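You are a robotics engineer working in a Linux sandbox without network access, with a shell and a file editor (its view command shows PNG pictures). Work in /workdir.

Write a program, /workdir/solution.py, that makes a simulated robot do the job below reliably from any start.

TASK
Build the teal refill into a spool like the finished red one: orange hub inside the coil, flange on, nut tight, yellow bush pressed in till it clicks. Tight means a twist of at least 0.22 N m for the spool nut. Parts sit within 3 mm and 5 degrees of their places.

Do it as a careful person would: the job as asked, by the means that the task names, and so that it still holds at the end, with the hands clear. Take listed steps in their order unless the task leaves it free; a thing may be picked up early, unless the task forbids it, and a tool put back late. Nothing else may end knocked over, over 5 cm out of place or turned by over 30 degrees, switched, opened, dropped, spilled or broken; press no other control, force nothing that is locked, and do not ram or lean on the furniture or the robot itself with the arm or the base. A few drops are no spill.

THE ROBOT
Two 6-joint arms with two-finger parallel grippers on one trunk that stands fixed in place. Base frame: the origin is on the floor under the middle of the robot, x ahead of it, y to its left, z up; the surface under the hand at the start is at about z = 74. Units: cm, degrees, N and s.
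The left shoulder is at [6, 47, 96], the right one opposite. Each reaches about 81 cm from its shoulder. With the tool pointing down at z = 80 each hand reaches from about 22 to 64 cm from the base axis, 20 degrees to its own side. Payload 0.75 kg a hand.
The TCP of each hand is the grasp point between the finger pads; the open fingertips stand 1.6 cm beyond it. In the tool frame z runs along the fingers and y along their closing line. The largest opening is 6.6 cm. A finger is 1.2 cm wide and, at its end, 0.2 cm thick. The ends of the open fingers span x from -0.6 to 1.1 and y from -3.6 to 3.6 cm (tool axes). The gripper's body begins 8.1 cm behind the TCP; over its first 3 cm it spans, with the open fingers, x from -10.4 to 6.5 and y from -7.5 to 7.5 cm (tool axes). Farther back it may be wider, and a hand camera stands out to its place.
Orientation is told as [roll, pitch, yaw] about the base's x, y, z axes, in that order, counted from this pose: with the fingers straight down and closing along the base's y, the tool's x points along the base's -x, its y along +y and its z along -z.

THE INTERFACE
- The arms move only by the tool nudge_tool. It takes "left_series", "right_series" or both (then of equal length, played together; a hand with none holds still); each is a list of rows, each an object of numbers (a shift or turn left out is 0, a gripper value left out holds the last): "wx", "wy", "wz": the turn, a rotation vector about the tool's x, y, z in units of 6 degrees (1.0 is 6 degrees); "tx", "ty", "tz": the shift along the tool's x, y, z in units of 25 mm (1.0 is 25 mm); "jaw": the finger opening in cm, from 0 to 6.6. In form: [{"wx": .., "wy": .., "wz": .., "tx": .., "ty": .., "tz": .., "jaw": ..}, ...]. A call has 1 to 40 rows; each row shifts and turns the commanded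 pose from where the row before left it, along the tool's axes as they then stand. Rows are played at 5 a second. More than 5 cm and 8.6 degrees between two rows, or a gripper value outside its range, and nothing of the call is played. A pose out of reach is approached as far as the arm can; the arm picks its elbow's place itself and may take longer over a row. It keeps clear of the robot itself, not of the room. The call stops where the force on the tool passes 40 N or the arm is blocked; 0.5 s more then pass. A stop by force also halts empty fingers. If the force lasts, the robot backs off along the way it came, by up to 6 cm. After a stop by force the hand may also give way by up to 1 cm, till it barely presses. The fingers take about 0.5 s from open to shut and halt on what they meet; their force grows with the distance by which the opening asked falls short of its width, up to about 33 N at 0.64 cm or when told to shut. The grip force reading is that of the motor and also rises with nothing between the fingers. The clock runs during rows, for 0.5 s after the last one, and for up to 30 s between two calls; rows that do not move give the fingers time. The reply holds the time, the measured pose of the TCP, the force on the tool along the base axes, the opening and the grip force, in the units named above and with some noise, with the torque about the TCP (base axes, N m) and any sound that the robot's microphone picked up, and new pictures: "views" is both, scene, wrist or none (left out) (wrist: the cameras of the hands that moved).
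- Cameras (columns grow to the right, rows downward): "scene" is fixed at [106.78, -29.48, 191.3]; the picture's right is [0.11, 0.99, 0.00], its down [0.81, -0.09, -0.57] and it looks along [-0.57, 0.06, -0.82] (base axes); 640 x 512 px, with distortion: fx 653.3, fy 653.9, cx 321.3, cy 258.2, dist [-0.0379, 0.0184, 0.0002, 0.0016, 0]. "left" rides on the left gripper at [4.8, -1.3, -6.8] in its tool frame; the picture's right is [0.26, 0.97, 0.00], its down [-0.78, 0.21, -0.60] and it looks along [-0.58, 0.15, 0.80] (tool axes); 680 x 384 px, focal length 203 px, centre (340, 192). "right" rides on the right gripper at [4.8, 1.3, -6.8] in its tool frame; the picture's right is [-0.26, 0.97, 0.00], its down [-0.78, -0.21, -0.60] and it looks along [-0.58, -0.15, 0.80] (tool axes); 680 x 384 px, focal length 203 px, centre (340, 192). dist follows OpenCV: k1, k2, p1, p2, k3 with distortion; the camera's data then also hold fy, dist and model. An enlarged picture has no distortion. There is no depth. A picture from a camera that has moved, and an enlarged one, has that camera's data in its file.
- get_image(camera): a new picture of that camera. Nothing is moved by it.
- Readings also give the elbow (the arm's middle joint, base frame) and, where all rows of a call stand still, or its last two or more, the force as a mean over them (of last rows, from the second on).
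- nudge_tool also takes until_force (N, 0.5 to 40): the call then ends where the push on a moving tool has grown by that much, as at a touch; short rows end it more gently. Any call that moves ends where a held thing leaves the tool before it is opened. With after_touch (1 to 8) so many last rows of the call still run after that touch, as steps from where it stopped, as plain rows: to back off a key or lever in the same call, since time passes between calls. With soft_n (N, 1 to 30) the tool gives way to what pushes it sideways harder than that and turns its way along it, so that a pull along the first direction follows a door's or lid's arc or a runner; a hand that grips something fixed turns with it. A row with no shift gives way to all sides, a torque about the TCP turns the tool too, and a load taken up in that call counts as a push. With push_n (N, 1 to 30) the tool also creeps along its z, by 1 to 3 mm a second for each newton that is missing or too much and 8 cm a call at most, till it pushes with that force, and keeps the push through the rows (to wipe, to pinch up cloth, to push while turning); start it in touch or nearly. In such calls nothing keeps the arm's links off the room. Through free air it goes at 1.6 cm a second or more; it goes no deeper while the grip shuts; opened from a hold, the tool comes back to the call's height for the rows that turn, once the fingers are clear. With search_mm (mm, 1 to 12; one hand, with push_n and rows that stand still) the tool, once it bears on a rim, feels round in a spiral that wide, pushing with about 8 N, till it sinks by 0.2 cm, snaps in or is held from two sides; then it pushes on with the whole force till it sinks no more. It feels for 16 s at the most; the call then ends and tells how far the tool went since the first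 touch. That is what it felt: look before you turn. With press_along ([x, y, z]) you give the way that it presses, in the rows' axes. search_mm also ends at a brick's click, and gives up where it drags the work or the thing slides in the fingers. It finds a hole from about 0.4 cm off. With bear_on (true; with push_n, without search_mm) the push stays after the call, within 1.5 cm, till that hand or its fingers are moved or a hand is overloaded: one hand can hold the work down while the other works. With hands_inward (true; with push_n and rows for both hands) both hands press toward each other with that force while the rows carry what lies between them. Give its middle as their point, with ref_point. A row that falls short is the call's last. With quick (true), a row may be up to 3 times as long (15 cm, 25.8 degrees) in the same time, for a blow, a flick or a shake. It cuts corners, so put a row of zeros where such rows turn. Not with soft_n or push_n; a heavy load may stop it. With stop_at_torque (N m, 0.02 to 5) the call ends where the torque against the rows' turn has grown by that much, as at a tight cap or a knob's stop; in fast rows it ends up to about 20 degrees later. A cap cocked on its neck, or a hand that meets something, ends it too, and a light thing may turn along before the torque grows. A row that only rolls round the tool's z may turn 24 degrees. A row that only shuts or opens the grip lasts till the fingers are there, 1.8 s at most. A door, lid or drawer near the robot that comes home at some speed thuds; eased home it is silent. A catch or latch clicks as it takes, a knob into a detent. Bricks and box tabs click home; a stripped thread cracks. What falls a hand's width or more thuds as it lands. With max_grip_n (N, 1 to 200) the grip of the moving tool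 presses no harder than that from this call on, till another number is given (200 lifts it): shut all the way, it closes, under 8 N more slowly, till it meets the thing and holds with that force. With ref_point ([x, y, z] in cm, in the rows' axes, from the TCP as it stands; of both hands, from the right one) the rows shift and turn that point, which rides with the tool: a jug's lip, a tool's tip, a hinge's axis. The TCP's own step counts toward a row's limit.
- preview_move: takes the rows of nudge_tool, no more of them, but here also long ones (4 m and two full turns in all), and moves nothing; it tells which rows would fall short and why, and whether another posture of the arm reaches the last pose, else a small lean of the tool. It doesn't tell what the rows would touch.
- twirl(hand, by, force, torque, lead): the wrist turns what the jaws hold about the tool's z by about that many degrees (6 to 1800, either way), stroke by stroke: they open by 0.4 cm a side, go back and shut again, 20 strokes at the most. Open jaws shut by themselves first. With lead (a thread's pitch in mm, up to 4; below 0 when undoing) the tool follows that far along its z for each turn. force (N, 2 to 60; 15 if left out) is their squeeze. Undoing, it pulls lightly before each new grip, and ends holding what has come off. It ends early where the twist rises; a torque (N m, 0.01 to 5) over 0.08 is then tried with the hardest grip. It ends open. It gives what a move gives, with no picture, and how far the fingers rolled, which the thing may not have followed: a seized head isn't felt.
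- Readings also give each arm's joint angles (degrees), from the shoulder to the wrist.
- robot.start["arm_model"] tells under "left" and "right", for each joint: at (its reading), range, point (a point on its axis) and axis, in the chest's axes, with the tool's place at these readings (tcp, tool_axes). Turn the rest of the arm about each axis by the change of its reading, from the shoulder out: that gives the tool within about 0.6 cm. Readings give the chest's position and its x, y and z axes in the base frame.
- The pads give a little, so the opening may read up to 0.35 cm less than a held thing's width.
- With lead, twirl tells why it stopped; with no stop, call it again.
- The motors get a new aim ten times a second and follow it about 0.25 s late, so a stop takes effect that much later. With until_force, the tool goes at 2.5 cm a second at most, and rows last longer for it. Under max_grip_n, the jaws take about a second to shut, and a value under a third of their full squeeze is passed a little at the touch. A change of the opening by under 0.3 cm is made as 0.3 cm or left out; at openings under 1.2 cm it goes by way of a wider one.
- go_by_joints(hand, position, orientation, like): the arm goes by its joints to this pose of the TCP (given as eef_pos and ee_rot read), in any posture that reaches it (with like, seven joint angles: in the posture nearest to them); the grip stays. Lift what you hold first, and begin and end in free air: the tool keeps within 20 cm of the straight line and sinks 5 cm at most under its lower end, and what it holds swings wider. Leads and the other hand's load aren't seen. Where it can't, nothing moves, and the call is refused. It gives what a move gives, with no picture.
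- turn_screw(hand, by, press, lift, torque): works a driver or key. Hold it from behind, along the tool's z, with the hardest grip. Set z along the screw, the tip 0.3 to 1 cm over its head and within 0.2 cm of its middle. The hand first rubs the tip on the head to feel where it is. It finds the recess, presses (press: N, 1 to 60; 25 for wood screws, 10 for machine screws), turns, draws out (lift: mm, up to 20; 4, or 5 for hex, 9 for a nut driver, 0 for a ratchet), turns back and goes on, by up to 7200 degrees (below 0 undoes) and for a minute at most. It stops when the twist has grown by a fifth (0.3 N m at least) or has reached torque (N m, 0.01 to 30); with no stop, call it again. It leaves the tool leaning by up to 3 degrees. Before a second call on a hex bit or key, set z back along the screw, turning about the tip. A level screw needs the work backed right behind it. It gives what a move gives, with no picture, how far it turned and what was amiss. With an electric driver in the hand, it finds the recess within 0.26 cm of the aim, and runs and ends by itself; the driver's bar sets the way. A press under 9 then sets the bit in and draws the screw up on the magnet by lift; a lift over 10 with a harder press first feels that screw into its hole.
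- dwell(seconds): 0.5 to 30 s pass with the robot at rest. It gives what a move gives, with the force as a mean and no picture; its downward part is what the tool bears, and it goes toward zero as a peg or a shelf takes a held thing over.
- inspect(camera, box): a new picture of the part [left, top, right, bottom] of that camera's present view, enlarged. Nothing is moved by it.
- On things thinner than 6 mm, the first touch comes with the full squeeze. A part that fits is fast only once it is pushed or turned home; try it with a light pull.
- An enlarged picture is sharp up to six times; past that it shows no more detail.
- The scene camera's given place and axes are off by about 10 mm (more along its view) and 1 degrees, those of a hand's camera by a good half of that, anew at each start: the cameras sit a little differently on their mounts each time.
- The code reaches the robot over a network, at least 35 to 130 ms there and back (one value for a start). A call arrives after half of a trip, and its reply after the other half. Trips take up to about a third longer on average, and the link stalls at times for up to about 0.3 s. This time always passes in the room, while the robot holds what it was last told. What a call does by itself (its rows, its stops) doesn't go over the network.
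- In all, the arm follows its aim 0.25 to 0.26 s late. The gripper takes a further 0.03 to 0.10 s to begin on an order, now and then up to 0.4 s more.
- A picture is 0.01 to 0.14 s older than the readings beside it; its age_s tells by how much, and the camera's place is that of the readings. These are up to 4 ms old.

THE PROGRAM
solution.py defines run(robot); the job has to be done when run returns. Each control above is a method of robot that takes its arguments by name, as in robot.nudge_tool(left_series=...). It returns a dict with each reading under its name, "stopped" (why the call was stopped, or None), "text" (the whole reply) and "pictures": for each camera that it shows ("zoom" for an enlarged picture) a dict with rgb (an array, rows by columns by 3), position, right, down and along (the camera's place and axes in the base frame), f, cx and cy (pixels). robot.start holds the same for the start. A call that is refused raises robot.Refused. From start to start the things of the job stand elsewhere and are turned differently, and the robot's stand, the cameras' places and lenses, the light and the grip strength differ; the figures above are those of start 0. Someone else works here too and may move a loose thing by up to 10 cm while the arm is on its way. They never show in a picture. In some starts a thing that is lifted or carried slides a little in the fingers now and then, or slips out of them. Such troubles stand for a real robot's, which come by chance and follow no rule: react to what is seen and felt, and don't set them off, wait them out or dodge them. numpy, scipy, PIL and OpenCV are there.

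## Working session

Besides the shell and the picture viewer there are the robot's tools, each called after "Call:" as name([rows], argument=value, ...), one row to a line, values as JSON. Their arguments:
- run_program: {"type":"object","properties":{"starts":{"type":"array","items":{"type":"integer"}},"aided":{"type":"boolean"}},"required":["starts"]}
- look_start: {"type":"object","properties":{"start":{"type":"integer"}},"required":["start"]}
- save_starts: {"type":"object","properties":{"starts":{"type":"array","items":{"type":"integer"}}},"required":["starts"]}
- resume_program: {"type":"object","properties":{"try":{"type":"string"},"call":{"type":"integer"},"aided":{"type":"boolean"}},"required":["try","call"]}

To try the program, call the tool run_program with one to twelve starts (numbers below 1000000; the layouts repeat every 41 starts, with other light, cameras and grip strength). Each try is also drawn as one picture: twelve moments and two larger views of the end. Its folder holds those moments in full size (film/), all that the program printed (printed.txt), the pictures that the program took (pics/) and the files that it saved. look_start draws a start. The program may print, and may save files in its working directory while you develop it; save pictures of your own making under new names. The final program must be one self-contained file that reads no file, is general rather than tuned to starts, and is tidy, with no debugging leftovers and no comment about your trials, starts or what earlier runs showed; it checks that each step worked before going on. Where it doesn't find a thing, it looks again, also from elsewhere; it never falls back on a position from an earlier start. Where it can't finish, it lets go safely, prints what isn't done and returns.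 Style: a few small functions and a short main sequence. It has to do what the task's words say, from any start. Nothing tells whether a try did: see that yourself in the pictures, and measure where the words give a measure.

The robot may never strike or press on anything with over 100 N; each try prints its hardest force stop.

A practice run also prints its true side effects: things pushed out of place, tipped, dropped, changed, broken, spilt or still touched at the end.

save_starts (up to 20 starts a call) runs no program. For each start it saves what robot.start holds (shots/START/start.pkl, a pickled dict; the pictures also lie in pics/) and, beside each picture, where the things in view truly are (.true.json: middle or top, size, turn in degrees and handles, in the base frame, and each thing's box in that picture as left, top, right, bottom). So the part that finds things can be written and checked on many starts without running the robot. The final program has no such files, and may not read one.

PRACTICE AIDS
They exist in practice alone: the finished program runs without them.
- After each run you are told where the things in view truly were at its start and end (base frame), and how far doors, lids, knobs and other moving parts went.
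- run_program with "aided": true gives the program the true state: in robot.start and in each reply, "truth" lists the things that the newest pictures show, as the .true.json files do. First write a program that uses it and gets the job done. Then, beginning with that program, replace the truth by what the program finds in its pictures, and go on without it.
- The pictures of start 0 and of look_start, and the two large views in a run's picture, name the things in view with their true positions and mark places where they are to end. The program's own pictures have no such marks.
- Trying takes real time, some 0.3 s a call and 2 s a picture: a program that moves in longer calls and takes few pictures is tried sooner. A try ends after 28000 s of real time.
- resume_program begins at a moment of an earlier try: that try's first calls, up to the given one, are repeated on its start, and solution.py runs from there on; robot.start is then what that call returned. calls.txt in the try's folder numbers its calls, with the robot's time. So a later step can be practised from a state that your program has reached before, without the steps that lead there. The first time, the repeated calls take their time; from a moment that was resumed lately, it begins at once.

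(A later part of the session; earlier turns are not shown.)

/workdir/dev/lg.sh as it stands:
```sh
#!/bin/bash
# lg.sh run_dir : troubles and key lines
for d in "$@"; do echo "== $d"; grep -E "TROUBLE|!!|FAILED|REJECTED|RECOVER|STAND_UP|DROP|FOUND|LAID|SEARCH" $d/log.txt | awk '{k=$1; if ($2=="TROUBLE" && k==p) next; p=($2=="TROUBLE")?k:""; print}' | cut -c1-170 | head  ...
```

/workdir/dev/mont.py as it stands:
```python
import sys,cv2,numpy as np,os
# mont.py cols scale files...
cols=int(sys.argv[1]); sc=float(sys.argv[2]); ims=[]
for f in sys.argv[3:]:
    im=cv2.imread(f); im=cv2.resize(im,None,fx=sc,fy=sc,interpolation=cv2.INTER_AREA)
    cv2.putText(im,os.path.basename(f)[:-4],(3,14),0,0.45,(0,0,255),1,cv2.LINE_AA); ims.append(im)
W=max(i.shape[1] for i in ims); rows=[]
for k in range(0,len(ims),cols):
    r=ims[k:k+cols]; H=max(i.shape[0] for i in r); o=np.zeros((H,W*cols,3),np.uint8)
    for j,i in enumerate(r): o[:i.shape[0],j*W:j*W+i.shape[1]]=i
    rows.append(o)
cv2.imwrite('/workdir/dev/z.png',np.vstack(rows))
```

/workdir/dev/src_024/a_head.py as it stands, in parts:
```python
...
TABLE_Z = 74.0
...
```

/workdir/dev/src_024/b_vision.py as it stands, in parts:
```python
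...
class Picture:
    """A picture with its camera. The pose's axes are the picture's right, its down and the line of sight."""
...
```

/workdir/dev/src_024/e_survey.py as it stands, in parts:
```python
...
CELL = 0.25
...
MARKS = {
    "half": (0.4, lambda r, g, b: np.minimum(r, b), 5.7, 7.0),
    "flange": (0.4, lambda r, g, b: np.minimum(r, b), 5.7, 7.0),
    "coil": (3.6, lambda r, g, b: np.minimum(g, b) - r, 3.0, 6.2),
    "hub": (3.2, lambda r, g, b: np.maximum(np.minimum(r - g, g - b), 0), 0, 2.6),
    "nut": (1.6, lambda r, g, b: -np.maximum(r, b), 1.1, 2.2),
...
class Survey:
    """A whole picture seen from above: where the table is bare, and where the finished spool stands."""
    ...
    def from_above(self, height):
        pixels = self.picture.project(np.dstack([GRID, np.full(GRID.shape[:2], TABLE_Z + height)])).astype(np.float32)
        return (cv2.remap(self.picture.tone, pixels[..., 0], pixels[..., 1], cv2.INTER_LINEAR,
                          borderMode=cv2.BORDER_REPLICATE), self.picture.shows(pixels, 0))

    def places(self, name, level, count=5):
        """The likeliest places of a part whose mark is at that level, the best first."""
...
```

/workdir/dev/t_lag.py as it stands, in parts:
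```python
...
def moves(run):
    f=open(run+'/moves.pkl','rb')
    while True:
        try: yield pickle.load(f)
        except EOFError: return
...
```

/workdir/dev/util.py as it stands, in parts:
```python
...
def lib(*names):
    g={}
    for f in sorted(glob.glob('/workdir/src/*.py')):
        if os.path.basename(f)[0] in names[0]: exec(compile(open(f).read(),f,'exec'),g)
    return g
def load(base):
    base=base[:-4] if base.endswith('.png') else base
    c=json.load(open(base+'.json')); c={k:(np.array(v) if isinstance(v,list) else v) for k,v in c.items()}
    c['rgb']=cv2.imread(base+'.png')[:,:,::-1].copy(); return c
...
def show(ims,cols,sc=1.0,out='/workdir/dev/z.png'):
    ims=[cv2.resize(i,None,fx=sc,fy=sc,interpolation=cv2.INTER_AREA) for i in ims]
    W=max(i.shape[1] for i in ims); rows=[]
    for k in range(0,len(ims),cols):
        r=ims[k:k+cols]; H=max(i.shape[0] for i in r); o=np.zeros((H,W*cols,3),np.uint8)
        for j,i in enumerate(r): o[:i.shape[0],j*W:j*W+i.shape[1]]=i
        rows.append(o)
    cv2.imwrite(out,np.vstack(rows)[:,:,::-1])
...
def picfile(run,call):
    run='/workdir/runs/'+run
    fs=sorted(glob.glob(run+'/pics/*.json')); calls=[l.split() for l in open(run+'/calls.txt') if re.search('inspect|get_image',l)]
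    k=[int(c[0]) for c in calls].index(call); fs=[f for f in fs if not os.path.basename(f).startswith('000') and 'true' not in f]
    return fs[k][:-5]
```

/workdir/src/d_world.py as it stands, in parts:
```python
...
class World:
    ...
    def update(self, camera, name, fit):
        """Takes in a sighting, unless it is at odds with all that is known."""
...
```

```bash
cd /workdir; N=34 dev/lg.sh runs/025_start1 runs/025_start2 | cut -c1-150
```

```text
== runs/025_start1
[96]    LAID hub [34.08 -1.91 76.38] tilt 0 TRUE [34.2, -1.0, 76.3] foot 74.0 tilt 0 yaw -105.0
[116] DROP hub off 4.5
[118] TROUBLE in put_on the hub slipped out of the fingers
[118] RECOVER hub False
[122] SEARCH hub
[124]    FOUND hub [ 48.26 -28.27  80.53] tilt 0 TRUE [48.0, -27.8, 80.3] foot 78.0 tilt 0 yaw -144.0
[203]   !! nudge_tool {'push_n': 5, 'search_mm': 4}  ['the right tool went since the first touch: [-0.06, -0.07, -0.03]']
[224]   !! nudge_tool {'push_n': 5, 'search_mm': 4} stopped in row 6 (right hand): it sank and bears again, or is held from two sides; the commanded p
[266]    LAID nut [33.82 -2.24 74.55] tilt 1 TRUE [33.9, -1.5, 74.7] foot 74.0 tilt 0 yaw -100.0
[412]    LAID bush [32.54 -1.94 74.63] tilt 0 TRUE [32.5, -1.1, 75.0] foot 74.0 tilt 0 yaw -84.0
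[429] DROP bush off 1.2
[431] TROUBLE in put_on the bush slipped out of the fingers
[431] RECOVER bush False
[435] SEARCH bush
[437]    FOUND bush [ 48.89 -26.73  79.31] tilt 180 TRUE [48.7, -26.5, 79.4] foot 78.4 tilt 180 yaw 84.0
[439] STAND_UP bush
[448] TROUBLE in pick the bush is not between the fingers
[448] RECOVER bush True
[462] SEARCH bush
[464]    FOUND bush [ 49.81 -26.24  79.39] tilt 180 TRUE [49.6, -26.0, 79.4] foot 78.4 tilt 180 yaw 84.0
[466] STAND_UP bush
[470] TROUBLE in pick the bush is not where it was
[470] RECOVER bush True
[486] SEARCH bush
[488]    FOUND bush [ 49.81 -26.28  79.4 ] tilt 180 TRUE [49.6, -26.0, 79.4] foot 78.4 tilt 180 yaw 84.0
[490] STAND_UP bush
[523]    LAID bush [ 47.36 -49.1   74.87] tilt 180 TRUE [47.0, -48.6, 75.0] foot 74.0 tilt 180 yaw 63.0
[555] TROUBLE in move_to_spot the bush did not stay where it was set down
[555] RECOVER bush True
[572] SEARCH bush
[574]    FOUND bush [ 47.04 -49.44  75.37] tilt 90 TRUE [46.8, -48.9, 75.2] foot 73.5 tilt 90 yaw 86.0
[576] STAND_UP bush
[607]    LAID bush [ 41.63 -60.78  74.96] tilt 91 TRUE [41.4, -60.3, 75.2] foot 73.5 tilt 90 yaw 69.0
[642] TROUBLE in move_to_spot the bush did not stay where it was set down
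  twists: | 0.09 | 0.07 | 0.19 | 0.41 | -0.06 0.07 0.35 0.37 0.44 0.64 
== runs/025_start2
[41]   !! nudge_tool {} stopped in row 6 (right hand): the held thing left the tool; the commanded pose is now the measured one []
[41] TROUBLE in pick the right hand was stopped: stopped in row 6 (right hand): the held thing left the tool; the commanded pose is now the measured o
[41] RECOVER coil False
[44] SEARCH coil
[46]    FOUND coil [ 53.04 -10.07  75.77] tilt 0 TRUE [52.4, -10.0, 75.8] foot 74.0 tilt 0 yaw 52.0
[117]    LAID hub [39.4  -2.64 76.45] tilt 0 TRUE [38.4, -2.7, 76.3] foot 74.0 tilt 0 yaw -103.0
[133] DROP hub off 4.6
[135] TROUBLE in put_on the hub slipped out of the fingers
[135] RECOVER hub False
[139] SEARCH hub
[141]    FOUND hub [ 53.9  -36.92  80.48] tilt 0 TRUE [53.0, -37.1, 80.3] foot 78.0 tilt 0 yaw -157.0
[226]   !! nudge_tool {'push_n': 5, 'search_mm': 4} stopped in row 6 (right hand): it sank and bears again, or is held from two sides; the commanded p
[266]    LAID nut [39.06 -1.86 74.51] tilt 1 TRUE [38.0, -1.9, 74.7] foot 74.0 tilt 0 yaw -100.0
[414]    LAID bush [38.09 -2.19 75.  ] tilt 0 TRUE [37.0, -2.2, 75.0] foot 74.0 tilt 0 yaw -96.0
[433] DROP bush off 2.9
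[435] TROUBLE in put_on the bush slipped out of the fingers
[435] RECOVER bush False
[439] SEARCH bush
[441]    FOUND bush [ 57.42 -51.87  75.03] tilt 62 TRUE [56.5, -51.9, 75.0] foot 73.1 tilt 62 yaw -179.0
[443] STAND_UP bush
[456] TROUBLE in pick the bush is not seen in the fingers
[456] RECOVER bush True
[486] SEARCH bush
[488]    FOUND bush [ 58.88 -49.56  75.15] tilt 90 TRUE [58.0, -49.6, 75.2] foot 73.5 tilt 90 yaw 172.0
[490] STAND_UP bush
[523]    LAID bush [ 46.75 -60.67  75.23] tilt 90 TRUE [45.8, -60.7, 75.2] foot 73.5 tilt 90 yaw 70.0
[540]   !! nudge_tool {}  ["right hand out of reach, approached as far as the arm can: row 6 (row 6: the arm can't take that pose from this posture; s
[540] RECOVER bush True
[541] RECOVER bush True
  twists: | -0.00 | 0.00 | 0.02 | 0.40 | -0.07 -0.00 0.17 0.29 0.53 0.47 0.50 
```

```bash
cd /workdir && N=30 dev/lg.sh runs/025_start3 runs/025_start18 | cut -c1-150
```

```text
== runs/025_start3
[76] DROP hub off 1.9
[78] TROUBLE in put_on the hub slipped out of the fingers
[78] RECOVER hub False
[82] SEARCH hub
[84]    FOUND hub [ 43.69 -54.62  76.61] tilt 5 TRUE [43.4, -54.4, 76.6] foot 73.9 tilt 5 yaw -149.0
[194]   !! nudge_tool {'push_n': 5, 'search_mm': 4} stopped in row 6 (right hand): it sank and bears again, or is held from two sides; the commanded p
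[243]       REJECTED right half
[315]       REJECTED right half
[333] DROP bush off 1.2
[335] TROUBLE in put_on the bush slipped out of the fingers
[335] RECOVER bush False
[339] SEARCH bush
[341]    FOUND bush [ 37.94 -41.24  79.21] tilt 180 TRUE [38.0, -40.9, 79.4] foot 78.4 tilt 180 yaw 112.0
[343] STAND_UP bush
[377]    LAID bush [ 40.98 -70.42  74.75] tilt 179 TRUE [40.8, -70.2, 75.0] foot 74.0 tilt 180 yaw 67.0
[380]       REJECTED right bush
[380] TROUBLE in pick the bush is not where it was
[380] RECOVER bush True
[396] SEARCH bush
[398]    FOUND bush [ 40.77 -70.66  74.67] tilt 179 TRUE [40.8, -70.2, 75.0] foot 74.0 tilt 180 yaw 67.0
[400] STAND_UP bush
[423]   !! nudge_tool {} stopped in row 3 (right hand): the force on the tool passed its limit at 40 N (the readings are from after the []
[423] TROUBLE in set_down the right hand was stopped: stopped in row 3 (right hand): the force on the tool passed its limit at 40 N (the readings are 
[423] RECOVER bush True
[453] SEARCH bush
[455]    FOUND bush [ 28.74 -82.03  74.64] tilt 179 TRUE [28.9, -81.5, 75.0] foot 74.0 tilt 180 yaw 45.0
[457] STAND_UP bush
[490]    LAID bush [ 40.69 -64.94  74.77] tilt 180 TRUE [40.7, -64.6, 75.0] foot 74.0 tilt 180 yaw 86.0
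[493]       REJECTED right bush
[493] TROUBLE in pick the bush is not where it was
  twists: | -0.00 | 0.06 | 0.08 | 0.48 | 0.04 0.05 0.11 0.31 0.40 0.39 0.39 0.42 0.62 
== runs/025_start18
[98]    LAID hub [33.94 -5.62 76.31] tilt 0 TRUE [33.9, -5.0, 76.3] foot 74.0 tilt 0 yaw -105.0
[105] TROUBLE in pick the hub is not where it was
[105] RECOVER hub False
[109] SEARCH hub
[129]    FOUND hub [33.86  1.34 74.9 ] tilt 180 TRUE [33.6, 2.0, 76.3] foot 74.0 tilt 0 yaw -104.0
[131] STAND_UP hub
[137] TROUBLE in pick the hub is not where it was
[137] RECOVER hub True
[156] SEARCH hub
[178] TROUBLE in search the hub cannot be found
[178] RECOVER hub True
[196] SEARCH hub
[205]    FOUND hub [ 54.98 -34.93  81.32] tilt 125 TRUE [33.6, 2.0, 76.3] foot 74.0 tilt 0 yaw -104.0
[207] STAND_UP hub
[211] TROUBLE in pick the hub is not where it was
[211] RECOVER hub True
[228] SEARCH hub
[230]    FOUND hub [ 52.91 -31.22  77.87] tilt 180 TRUE [33.6, 2.0, 76.3] foot 74.0 tilt 0 yaw -104.0
[240] STAND_UP hub
[251]       REJECTED right hub
[251] TROUBLE in pick the hub is not between the fingers
  twists: 
```

```bash
cd /workdir && awk -F'[][]' '$2>=98 && $2<=240' runs/025_start18/log.txt | grep -v "wrist other\|coil\|half\|flange" | cut -c1-130 | awk '{if ($0 ~ /fit[0-9]/) {split($0,a,"sh"); if (substr(a[2],1,4)+0>0.55 || $0 ~ /scene/) print} else print}' | head -90
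```

```text
[98]    fit042 wrist hub sh0.96 n188 b1.00 reach2.2 d[-0.02 -0.03 -0.01] tilt[-0.21 -0.15]
[98]    LAID hub [33.94 -5.62 76.31] tilt 0 TRUE [33.9, -5.0, 76.3] foot 74.0 tilt 0 yaw -105.0
[100] PICK right hub (np.float64(0.0), 0, 0)
[103]    fit043 wrist hub sh0.88 n235 b0.70 reach3.1 d[ 0.84  0.33 -0.04] tilt[-0.03 -0.33]
[105] TROUBLE in pick the hub is not where it was
[105] TROUBLE in put_on the hub is not where it was
[105] RECOVER hub False
[109] SEARCH hub
[111]    fit045 scene hub sh0.38 n88 b0.30 reach2.2 d[0.39 0.65 1.02] tilt[-0.02 -0.1 ]
[111]    fit046 scene hub sh0.64 n14 b0.62 reach2.2 d[-1.33 -5.09 -4.55] tilt[-110.36    6.66]
[111]    fit047 scene hub sh0.70 n19 b0.38 reach2.2 d[-2.01 -4.99 -4.72] tilt[-113.26   31.45]
[112]    fit048 scene hub sh0.16 n44 b0.00 reach2.2 d[1.2  2.26 1.67] tilt[ 1.27 -1.13]
[113]    fit049 scene hub sh0.14 n40 b0.14 reach2.2 d[-0.47 -4.4  -4.52] tilt[-4.11  2.15]
[116]    fit051 wrist hub sh0.67 n22 b0.00 reach2.2 d[ 3.33  4.07 -4.47] tilt[ 97.89 -81.11]
[122]    fit055 wrist hub sh0.92 n12 b0.00 reach2.2 d[ 5.05 -3.3  -5.6 ] tilt[49.   78.83]
[122]    fit056 wrist hub sh1.00 n28 b0.00 reach2.2 d[ 4.53 -1.74 -4.06] tilt[ -51.41 -115.89]
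[123]    fit058 wrist hub sh0.71 n20 b1.00 reach2.2 d[ 4.   -0.36 -2.28] tilt[-84.73 -63.96]
[123]    fit059 wrist hub sh0.79 n22 b1.00 reach2.2 d[ 2.98 -0.94 -2.25] tilt[-83.79 -65.7 ]
[123]    fit060 wrist hub sh0.80 n24 b1.00 reach2.2 d[ 2.54 -1.49 -2.28] tilt[-84.85 -64.98]
[123]    fit061 wrist hub sh0.62 n25 b0.00 reach2.2 d[ 2.19 -0.36 -2.21] tilt[ 78.63 -40.33]
[124]    fit063 wrist hub sh0.86 n18 b0.00 reach2.2 d[ 4.37 -2.43 -4.74] tilt[125.38  -0.48]
[124]    fit064 wrist hub sh0.66 n27 b0.12 reach2.2 d[ 4.01 -3.48 -4.27] tilt[ -30.42 -118.29]
[128]    fit066 wrist hub sh0.64 n72 b0.00 reach2.2 d[-0.4  -3.16 -3.22] tilt[ 10.1  179.36]
[129]    FOUND hub [33.86  1.34 74.9 ] tilt 180 TRUE [33.6, 2.0, 76.3] foot 74.0 tilt 0 yaw -104.0
[131] PUT_ON hub
[131] STAND_UP hub
[132] MOVE_TO_SPOT right hub (0.0, 0, 0) [ 40.   -72.25  74.  ] (0.0, 0)
[132] PICK right hub (0.0, 0, 0)
[135]    fit069 wrist hub sh0.65 n104 b0.62 reach3.6 d[ 0.48  0.3  -0.35] tilt[-88.76 150.43]
[137] TROUBLE in pick the hub is not where it was
[137] TROUBLE in move_to_spot the hub is not where it was
[137] TROUBLE in stand_up the hub is not where it was
[137] TROUBLE in put_on the hub is not where it was
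[137] RECOVER hub True
[144]    fit072 scene hub sh0.54 n110 b0.00 reach1.3 d[1.02 0.85 0.41] tilt[-106.42  144.79]
[156] SEARCH hub
[158]    fit084 scene hub sh0.38 n88 b0.30 reach2.2 d[0.45 0.58 1.01] tilt[-0.04 -0.05]
[159]    fit085 scene hub sh0.16 n45 b0.02 reach2.2 d[1.01 2.13 1.65] tilt[ 1.23 -1.11]
[160]    fit086 scene hub sh0.17 n46 b0.29 reach2.2 d[0.49 5.21 3.76] tilt[2.18 2.49]
[160]    fit087 scene hub sh0.62 n25 b0.38 reach2.2 d[-3.71 -1.56 -2.42] tilt[-112.85   54.35]
[164]    fit090 wrist hub sh1.00 n13 b0.00 reach2.2 d[ 1.28  3.46 -3.56] tilt[-51.52  81.99]
[169]    fit093 wrist hub sh0.76 n25 b0.91 reach2.2 d[ 3.22 -3.72 -5.08] tilt[-79.06 -67.79]
[169]    fit094 wrist hub sh0.78 n32 b0.12 reach2.2 d[ 4.09 -2.86 -4.25] tilt[ -75.73 -106.36]
[169]    fit095 wrist hub sh0.75 n36 b0.56 reach2.2 d[ 4.53 -2.31 -4.47] tilt[ -50.22 -116.07]
[171]    fit098 wrist hub sh0.82 n14 b0.75 reach2.2 d[ 5.19 -1.83 -4.74] tilt[-85.31 -61.85]
[171]    fit099 wrist hub sh0.83 n15 b0.00 reach2.2 d[ 5.19 -2.75 -5.04] tilt[-99.23 -73.86]
[175]    fit101 wrist hub sh0.65 n39 b0.00 reach2.2 d[-2.16  1.4   1.14] tilt[-68.5   2.4]
[175]    fit102 wrist hub sh0.97 n33 b1.00 reach2.2 d[ 4.92  3.62 -2.15] tilt[90.61 17.29]
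[177]    fit105 wrist hub sh0.68 n36 b0.00 reach2.2 d[ 4.08  2.46 -1.18] tilt[-68.16   2.25]
[177]    fit106 wrist hub sh1.00 n32 b1.00 reach2.2 d[3.05 2.74 0.47] tilt[90.39 18.15]
[178] TROUBLE in search the hub cannot be found
[178] TROUBLE in recover the hub cannot be found
[178] RECOVER hub True
[196] SEARCH hub
[198]    fit121 scene hub sh0.39 n90 b0.30 reach2.2 d[0.46 0.61 1.03] tilt[-0.03 -0.03]
[198]    fit122 scene hub sh0.88 n22 b0.12 reach2.2 d[-2.92 -4.16 -4.86] tilt[-85.95  74.36]
[198]    fit123 scene hub sh0.63 n22 b0.75 reach2.2 d[-1.75 -5.21 -4.8 ] tilt[-114.59   27.3 ]
[199]    fit124 scene hub sh0.17 n48 b0.02 reach2.2 d[1.08 2.29 1.78] tilt[ 1.4 -0.8]
[200]    fit125 scene hub sh0.14 n38 b0.14 reach2.2 d[-0.96  2.3   5.53] tilt[-2.83  2.13]
[203]    fit127 wrist hub sh0.69 n31 b0.00 reach2.2 d[ 1.47  4.87 -4.07] tilt[107.32 -44.85]
[203]    fit128 wrist hub sh0.69 n31 b0.20 reach2.2 d[ 1.77  4.55 -4.14] tilt[107.09 -40.64]
[204]    fit130 wrist hub sh1.00 n13 b0.00 reach2.2 d[ 1.36  3.48 -3.65] tilt[-52.19  81.53]
[204]    fit131 wrist hub sh0.64 n43 b0.56 reach2.2 d[0.54 0.53 3.1 ] tilt[ -49.55 -114.49]
[205]    FOUND hub [ 54.98 -34.93  81.32] tilt 125 TRUE [33.6, 2.0, 76.3] foot 74.0 tilt 0 yaw -104.0
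[207] PUT_ON hub
[207] STAND_UP hub
[208] MOVE_TO_SPOT right hub (np.float64(-35.96567531759467), 0, 0) [ 40.   -72.25  74.  ] (np.float64(0.0), 0)
[208] PICK right hub (np.float64(-35.96567531759467), 0, 0)
[211] TROUBLE in pick the hub is not where it was
[211] TROUBLE in move_to_spot the hub is not where it was
[211] TROUBLE in stand_up the hub is not where it was
[211] TROUBLE in put_on the hub is not where it was
[211] RECOVER hub True
[221]    fit140 scene hub sh0.11 n26 b0.00 reach2.3 d[1.53 3.96 1.07] tilt[ -59.3  -114.37]
[224]    fit142 scene hub sh0.11 n27 b0.00 reach2.3 d[1.63 4.15 1.23] tilt[ -58.05 -114.79]
[228] SEARCH hub
[230]    fit147 scene hub sh0.39 n88 b0.30 reach2.2 d[0.44 0.64 1.03] tilt[-0.02 -0.01]
[230]    fit148 scene hub sh0.69 n22 b0.38 reach2.2 d[-0.63 -5.03 -4.47] tilt[-117.58   10.71]
[230]    fit149 scene hub sh0.62 n80 b0.00 reach2.2 d[ 0.45  0.65 -2.39] tilt[-165.99  -69.5 ]
[230]    FOUND hub [ 52.91 -31.22  77.87] tilt 180 TRUE [33.6, 2.0, 76.3] foot 74.0 tilt 0 yaw -104.0
[232] PUT_ON hub
[240] STAND_UP hub
```

```bash
cd /workdir && R=runs/025_start18; python3 - <<'E'
import sys; sys.path.insert(0,'/workdir/dev')
from util import *
import shutil
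shutil.copy(picfile('025_start18',110)+'.png','/tmp/scene110.png')
E
python3 dev/mont.py 3 0.75 /tmp/scene110.png $R/fit043.jpg $R/fit044.jpg $R/fit045.jpg $R/fit065.jpg $R/fit066.jpg $R/fit068.jpg $R/fit069.jpg $R/fit149.jpg
```

```text
(no output)
```

View /workdir/dev/z.png

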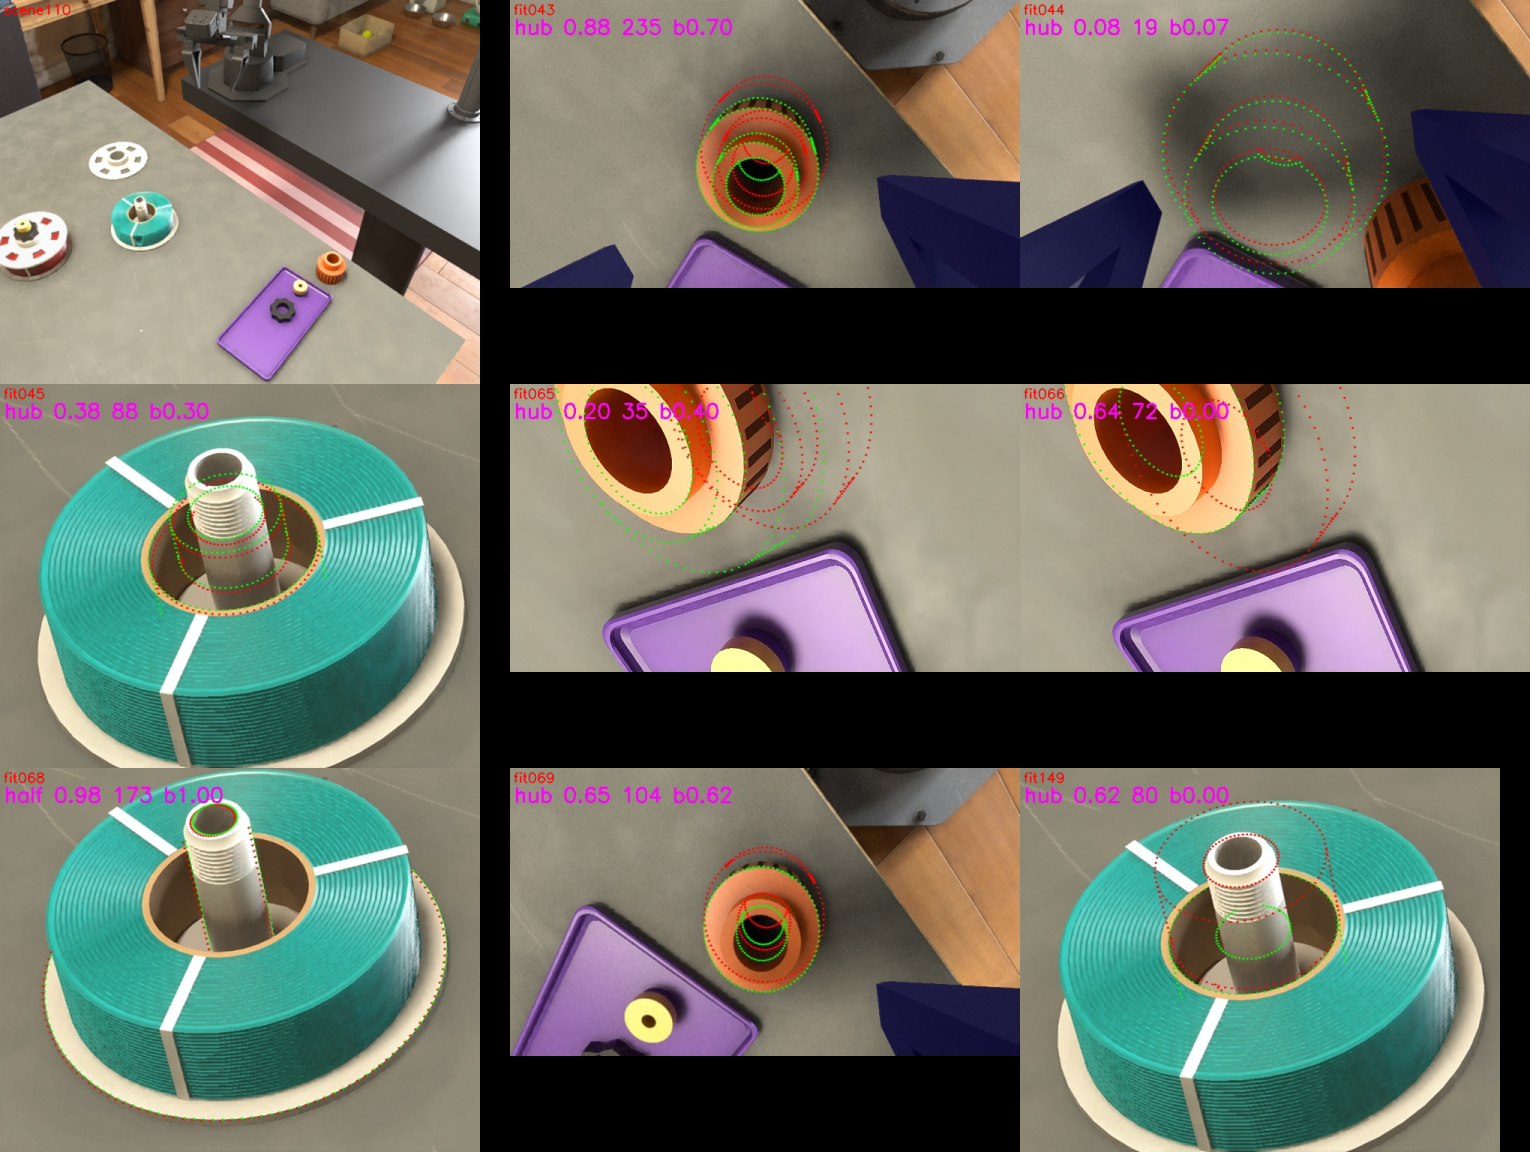

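```bash
cd /workdir && cat > dev/t_prop.py <<'E'
import sys; sys.path.insert(0,'/workdir/dev')
from util import *
g=lib('abcde'); globals().update(g)
d=load(picfile(sys.argv[1],int(sys.argv[2]))); name=sys.argv[3]; p=Picture(d); s=Survey(p)
h,colour,inner,outer=MARKS[name]
tone,shown=s.from_above(h); shade=colour(*cv2.split(tone))
pl=s.places(name,TABLE_Z+h); print(np.array(pl))
im=np.clip(tone,0,255).astype(np.uint8); im[~s.table]//=2
for q in pl: cv2.circle(im,(int((q[1]+86)/CELL),int((q[0]-14)/CELL)),12,(0,255,0),1)
sh=np.dstack([np.clip(shade*5,0,255).astype(np.uint8)]*3)
show([im,sh],2,1.3)
E
python3 dev/t_prop.py 025_start18 110 hub
```

```text
[[ 49.5  -33.  ]
 [ 43.   -50.75]
 [ 74.75 -36.75]
 [ 51.75 -34.5 ]
 [ 26.75 -44.5 ]]
```

View /workdir/dev/z.png

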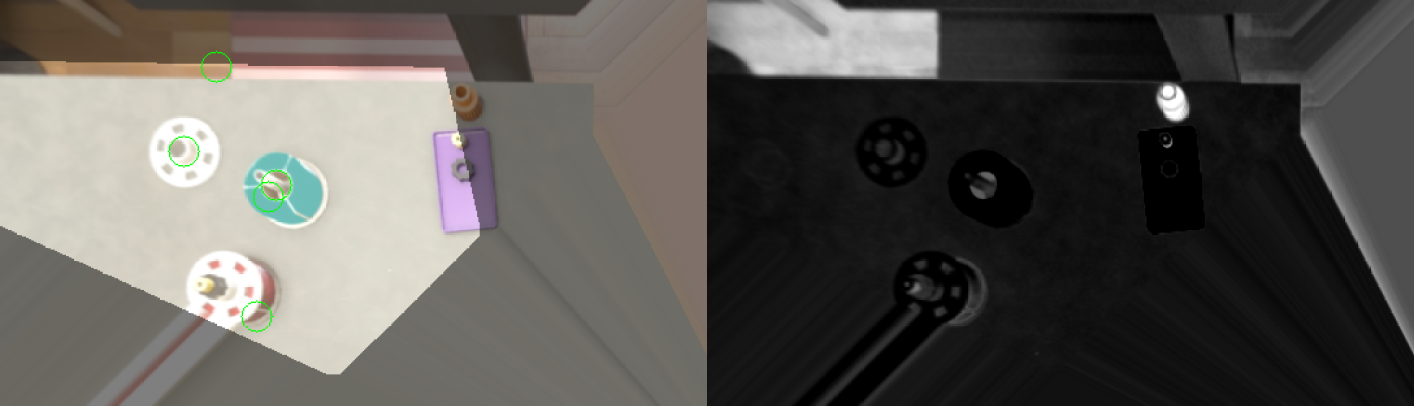

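```bash
cd /workdir && f(){ awk -F'[][]' -v a=$2 -v b=$3 '$2>=a && $2<=b' runs/$1/log.txt | sed 's/np.float64//g' | cut -c1-140; }; f 025_start3 343 381; f 025_start3 400 424; echo; f 025_start1 439 448; f 025_start1 466 470; echo; f 025_start2 443 456; f 025_start2 523 541; python3 - <<'E'
import pickle,glob
s=pickle.load(open(sorted(glob.glob('/workdir/shots/*/start.pkl'))[0],'rb')); print(s['arm_model']['right']['range'])
E
```

```text
[343]    fit142 scene half sh0.98 n123 b1.00 reach0.6 d[-0.07  0.01 -0.07] tilt[0.06 0.08]
[343] PUT_ON bush
[343] STAND_UP bush
[344] MOVE_TO_SPOT right bush (-90.0, 0, 0) [ 40.75 -70.25  74.  ] (-90.0, 0)
[344] PICK right bush (-90.0, 0, 0)
[347]    fit143 wrist bush sh0.79 n142 b0.00 reach3.0 d[0.19 0.12 0.11] tilt[-172.96  -49.37]
[349]    fit144 wrist bush sh0.66 n120 b0.00 reach0.4 d[-0.01 -0.    0.02] tilt[ -88.28 -156.6 ]
[351]    settle 2: [-0.07  0.02  0.73] -> [-0.05  0.06 -0.07] [-0.1  0.1  0.2]
[353]    fit145 wrist bush sh0.64 n118 b0.00 reach0.4 d[ 0.02  0.03 -0.  ] tilt[-160.41  -81.11]
[355]    settle 2: [0.23 0.13 0.24] -> [-0.06  0.03  0.05] [ 0.1 -0.7 -0.4]
[358]    fit146 wrist bush sh0.70 n123 b0.00 reach1.1 d[0.07 0.01 0.07] tilt[  4.94 179.72]
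[360]    fit147 wrist bush sh0.67 n118 b0.00 reach0.8 d[ 0. -0. -0.] tilt[-64.66 167.8 ]
[363]    fit148 wrist bush sh0.74 n129 b0.00 reach0.8 d[ 0. -0. -0.] tilt[-173.69   41.7 ]
[365]    fit149 wrist bush sh0.68 n120 b0.00 reach0.8 d[0. 0. 0.] tilt[-153.43   91.51]
[365] SET_DOWN right bush [ 40.75 -70.25  74.  ]
[377]    fit150 wrist bush sh0.79 n155 b0.82 reach1.9 d[ 0.04 -0.08 -0.  ] tilt[  89.01 -155.76]
[377]    LAID bush [ 40.98 -70.42  74.75] tilt 179 TRUE [40.8, -70.2, 75.0] foot 74.0 tilt 180 yaw 67.0
[377] MOVE_TO_SPOT right bush (0.0, (-38.732687353601676), 0) [ 40.75 -70.25  74.  ] (0, (50.732687353601676))
[377] PICK right bush (0.0, (-38.732687353601676), 0)
[380]    fit151 wrist bush sh0.60 n112 b0.59 reach2.8 d[0.15 0.03 0.1 ] tilt[  20.21 -171.43]
[380]       REJECTED right bush
[380] TROUBLE in pick the bush is not where it was
[380] TROUBLE in move_to_spot the bush is not where it was
[380] TROUBLE in stand_up the bush is not where it was
[380] TROUBLE in put_on the bush is not where it was
[380] RECOVER bush True
[400]    fit165 scene half sh0.98 n123 b1.00 reach0.6 d[-0.05 -0.03 -0.06] tilt[0.09 0.08]
[400] PUT_ON bush
[400] STAND_UP bush
[401] MOVE_TO_SPOT right bush (0.0, 0, 0) [ 29.  -82.5  74. ] (0.0, 0)
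[401] PICK right bush (0.0, 0, 0)
[404]    fit166 wrist bush sh0.82 n161 b0.73 reach2.9 d[-0.03  0.18  0.32] tilt[-80.16 160.98]
[406]    fit167 wrist bush sh0.66 n135 b0.00 reach0.5 d[ 0.02 -0.01  0.02] tilt[ -95.97 -151.64]
[407]    settle 1: [ 0.12  0.21 -0.17] -> [-0.06 -0.05 -0.04] [0.1 0.1 0.4]
[409]    fit168 wrist bush sh0.66 n136 b0.00 reach0.4 d[-0.01  0.02  0.02] tilt[ -73.04 -164.11]
[411]    settle 2: [-0.17 -0.01  0.03] -> [0.   0.   0.11] [-0.2  0.1 -0.2]
[414]    fit169 wrist bush sh0.70 n124 b0.00 reach1.1 d[-0.02 -0.07  0.01] tilt[ -91.44 -154.56]
[416]    fit170 wrist bush sh0.66 n119 b0.00 reach0.8 d[-0.  0.  0.] tilt[ -58.65 -169.87]
[419]    fit171 wrist bush sh0.66 n120 b0.00 reach0.8 d[-0. -0. -0.] tilt[-156.1    87.46]
[421]    fit172 wrist bush sh0.65 n119 b0.00 reach0.8 d[-0.01 -0.   -0.01] tilt[-177.51   -0.45]
[421] SET_DOWN right bush [ 29.  -82.5  74. ]
[423]   !! nudge_tool {} stopped in row 3 (right hand): the force on the tool passed its limit at 40 N (the readings are from after the []
[423] TROUBLE in set_down the right hand was stopped: stopped in row 3 (right hand): the force on the tool passed its limit at 40 N (the rea
[423] TROUBLE in move_to_spot the right hand was stopped: stopped in row 3 (right hand): the force on the tool passed its limit at 40 N (the
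[423] TROUBLE in stand_up the right hand was stopped: stopped in row 3 (right hand): the force on the tool passed its limit at 40 N (the rea
[423] TROUBLE in put_on the right hand was stopped: stopped in row 3 (right hand): the force on the tool passed its limit at 40 N (the readi
[423] RECOVER bush True

[439]    fit157 scene half sh0.98 n123 b1.00 reach0.6 d[-0.02  0.    0.  ] tilt[0.14 0.03]
[439] PUT_ON bush
[439] STAND_UP bush
[440] MOVE_TO_SPOT right bush (0.0, 0, 0) [ 47.   -49.75  74.  ] (0.0, 0)
[440] PICK right bush (0.0, 0, 0)
[443]    fit158 wrist bush sh0.81 n146 b0.00 reach3.1 d[ 0.   -0.08 -0.11] tilt[124.3 129.7]
[445]    fit159 wrist bush sh0.60 n109 b0.00 reach0.4 d[ 0.02 -0.03  0.04] tilt[ -23.28 -177.88]
[446]    settle 1: [-0.2  -0.26 -0.35] -> [ 0.04 -0.    0.1 ] [0.2 0.3 0.1]
[448]    fit160 wrist bush sh0.17 n29 b0.00 reach0.4 d[ 0.47  0.36 -0.26] tilt[-10.5  179.39]
[448] TROUBLE in pick the bush is not between the fingers
[448] TROUBLE in move_to_spot the bush is not between the fingers
[448] TROUBLE in stand_up the bush is not between the fingers
[448] TROUBLE in put_on the bush is not between the fingers
[448] RECOVER bush True
[466]    fit172 scene half sh0.97 n122 b1.00 reach0.6 d[0.1  0.07 0.  ] tilt[0.09 0.01]
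[466] PUT_ON bush
[466] STAND_UP bush
[467] MOVE_TO_SPOT right bush (-90.0, 0, 0) [ 47.25 -49.25  74.  ] (-90.0, 0)
[467] PICK right bush (-90.0, 0, 0)
[470]    fit173 wrist bush sh0.39 n50 b0.00 reach5.2 d[1.58 3.99 1.78] tilt[-114.01 -125.17]
[470] TROUBLE in pick the bush is not where it was
[470] TROUBLE in move_to_spot the bush is not where it was
[470] TROUBLE in stand_up the bush is not where it was
[470] TROUBLE in put_on the bush is not where it was
[470] RECOVER bush True

[443]    fit166 scene half sh0.94 n123 b1.00 reach0.6 d[-0.01  0.   -0.01] tilt[-0.12 -0.03]
[443] PUT_ON bush
[443] STAND_UP bush
[444] MOVE_TO_SPOT right bush ((-5.755697731509514), 0, 0) [ 45.75 -62.    74.  ] ((-90.0), 0)
[444] PICK right bush ((-5.755697731509514), 0, 0)
[447]    fit167 wrist bush sh0.88 n154 b0.84 reach3.0 d[0.15 0.04 0.24] tilt[ 61.05 -10.59]
[449]    fit168 wrist bush sh0.84 n148 b0.84 reach0.6 d[-0.01  0.   -0.04] tilt[ 60.8  -10.83]
[449]    settle 0: [-0.06  0.1   0.12] -> [-0.06  0.1   0.12] [-0.2 -0.2  0.3]
[451]    fit169 wrist bush sh0.80 n143 b0.80 reach0.4 d[-0.   -0.01 -0.  ] tilt[ 60.65 -10.87]
[452]    settle 1: [-0.04  0.09 -0.12] -> [ 0.04 -0.04  0.04] [ 0.4  0.  -0.1]
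[455]    fit170 wrist bush sh0.26 n23 b0.00 reach1.1 d[-0.07 -0.79  0.25] tilt[ 62.13 -19.07]
[456]    fit171 wrist bush sh0.21 n27 b0.38 reach2.6 d[ 1.9  -0.04  1.11] tilt[ 52.71 -26.12]
[456] TROUBLE in pick the bush is not seen in the fingers
[456] TROUBLE in move_to_spot the bush is not seen in the fingers
[456] TROUBLE in stand_up the bush is not seen in the fingers
[456] TROUBLE in put_on the bush is not seen in the fingers
[456] RECOVER bush True
[523]    fit217 wrist bush sh0.91 n106 b0.00 reach1.9 d[ 0.11 -0.04 -0.03] tilt[-30.97 -85.06]
[523]    LAID bush [ 46.75 -60.67  75.23] tilt 90 TRUE [45.8, -60.7, 75.2] foot 73.5 tilt 90 yaw 70.0
[523] MOVE_TO_SPOT right bush ((-1.420425620411379), (51.23536047123379), 0) [ 46.25 -60.5   74.  ] (0, (-39.23536047123379))
[523] PICK right bush ((-1.420425620411379), (51.23536047123379), 0)
[526]    fit218 wrist bush sh0.85 n150 b0.89 reach2.3 d[-0.18  0.13  0.07] tilt[-30.23 -85.  ]
[528]    fit219 wrist bush sh0.96 n128 b1.00 reach1.0 d[ 0.02 -0.09 -0.09] tilt[-30.45 -84.99]
[528]    settle 0: [0.03 0.07 0.06] -> [0.03 0.07 0.06] [-0.1 -0.1 -0.2]
[530]    fit220 wrist bush sh0.89 n114 b0.89 reach0.4 d[ 0.01 -0.   -0.02] tilt[-30.04 -84.97]
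[534]    settle 4: [-0.09  0.08 -0.05] -> [-0.07  0.01 -0.03] [ 0.5  0.9 -0. ]
[537]    fit221 wrist bush sh0.97 n101 b1.00 reach1.1 d[-0.03 -0.08 -0.03] tilt[-31.44 -85.2 ]
[539]    fit222 wrist bush sh0.98 n102 b1.00 reach0.7 d[-0. -0.  0.] tilt[-31.18 -85.14]
[540]   !! nudge_tool {}  ["right hand out of reach, approached as far as the arm can: row 6 (row 6: the arm can't take that pose from this 
[540] RECOVER bush True
[541] RECOVER bush True
[[-175.0, 175.0], [-104.0, 70.0], [0.0, 0.0], [2.0, 178.0], [-175.0, 175.0], [-105.0, 126.0], [-175.0, 175.0]]
```

```bash
cd /workdir && A=runs/025_start1; B=runs/025_start2; C=runs/025_start3; python3 dev/mont.py 3 0.75 $A/fit158.jpg $A/fit159.jpg $A/fit160.jpg $A/fit173.jpg $B/fit169.jpg $B/fit170.jpg $B/fit222.jpg $C/fit151.jpg $C/fit172.jpg; grep -E "^\[(53[5-9]|540)\]" $B/calls.log | cut -c1-200; grep -E "^\[(42[0-3])\]" $C/calls.log | cut -c1-200; python3 - <<'E'
import pickle
f=open('/workdir/runs/025_start2/moves.pkl','rb')
while True:
    try: n,nm,side,k,o=pickle.load(f)
    except EOFError: break
    if 535<=n<=540: print(n,o['right_joint angles'])
    if n==540: print(o['text'][-700:])
E
```

```text
[535] t773.1 nudge r n3  p[45.37, -59.57, 75.49] r[-6.1, -49.0, -10.4] F[0.3, -0.6, 0.9] T[-0.05, -0.13, 0.08] gap 2.22 gf 32.9
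[536] t774.9 nudge r n5  p[45.56, -59.65, 78.83] r[-6.4, -49.7, -10.7] F[6.0, -0.7, -9.4] T[0.06, 0.14, 0.04] gap 2.22 gf 33.2
[538] t777.1 nudge r n6  p[45.3, -59.64, 84.8] r[-6.8, -49.6, -10.2] F[6.7, -2.5, -10.5] T[-0.11, -0.28, 0.11] gap 2.22 gf 33.2
[540] t779.3 nudge r n20  p[44.52, -59.7, 83.56] r[-4.7, -36.3, -11.8] F[3.1, 2.1, -6.4] T[-0.25, -0.18, 0.0] gap 2.22 gf 33.1
[420] t597.5 nudge r n6  p[29.06, -81.86, 76.29] r[2.9, 2.1, -60.5] F[2.9, -2.3, 4.9] T[0.26, 0.16, 0.02] gap 2.34 gf 33.0
[422] t599.2 nudge r n3  p[29.07, -81.88, 75.6] r[2.8, 3.7, -61.4] F[-11.8, 20.4, 27.2] T[-0.3, 0.2, -0.08] gap 2.32 gf 33.2
[423] t600.5 nudge r n3  p[29.17, -82.01, 75.67] r[2.7, 5.0, -62.8] F[0.8, -2.4, 3.8] T[0.02, 0.0, -0.1] gap 2.32 gf 33.1
535 [-17.2, 32.5, 0.0, 137.8, 1.5, -39.5, -5.7]
536 [-17.0, 25.3, 0.0, 139.2, 2.8, -34.5, -6.4]
538 [-17.1, 11.8, 0.0, 140.3, 4.0, -22.0, -8.2]
540 [-17.6, 11.2, 0.0, 134.3, 31.8, -2.3, -36.5]
joint angles: [28.1, -27.3, 0.0, 132.8, 1.5, 57.9, 0.5]
left_elbow: [-1.5, 50.99, 125.41]
right_eef_pos: [44.52, -59.7, 83.56]
right_ee_rot: [-4.7, -36.3, -11.8]
right_ft_force: [3.1, 2.1, -6.4]
right_ft_torque: [-0.25, -0.18, 0.0]
right_finger_gap: 2.22
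right_finger_force: 33.1
right_joint angles: [-17.6, 11.2, 0.0, 134.3, 31.8, -2.3, -36.5]
right_elbow: [17.09, -50.49, 124.29]
right hand out of reach, approached as far as the arm can: row 6 (row 6: the arm can't take that pose from this posture; short by 0.1 cm and 5.0 degrees)
right joints allow a turn about the tool's z of: [250.0, -150.0]
chest position: [-0.0, -0.0, 96.01]
chest axes: [[1.0, 0.0, 0.0], [0.0, 1.0, 0.0], [0.0, 0.0, 1.0]]
```

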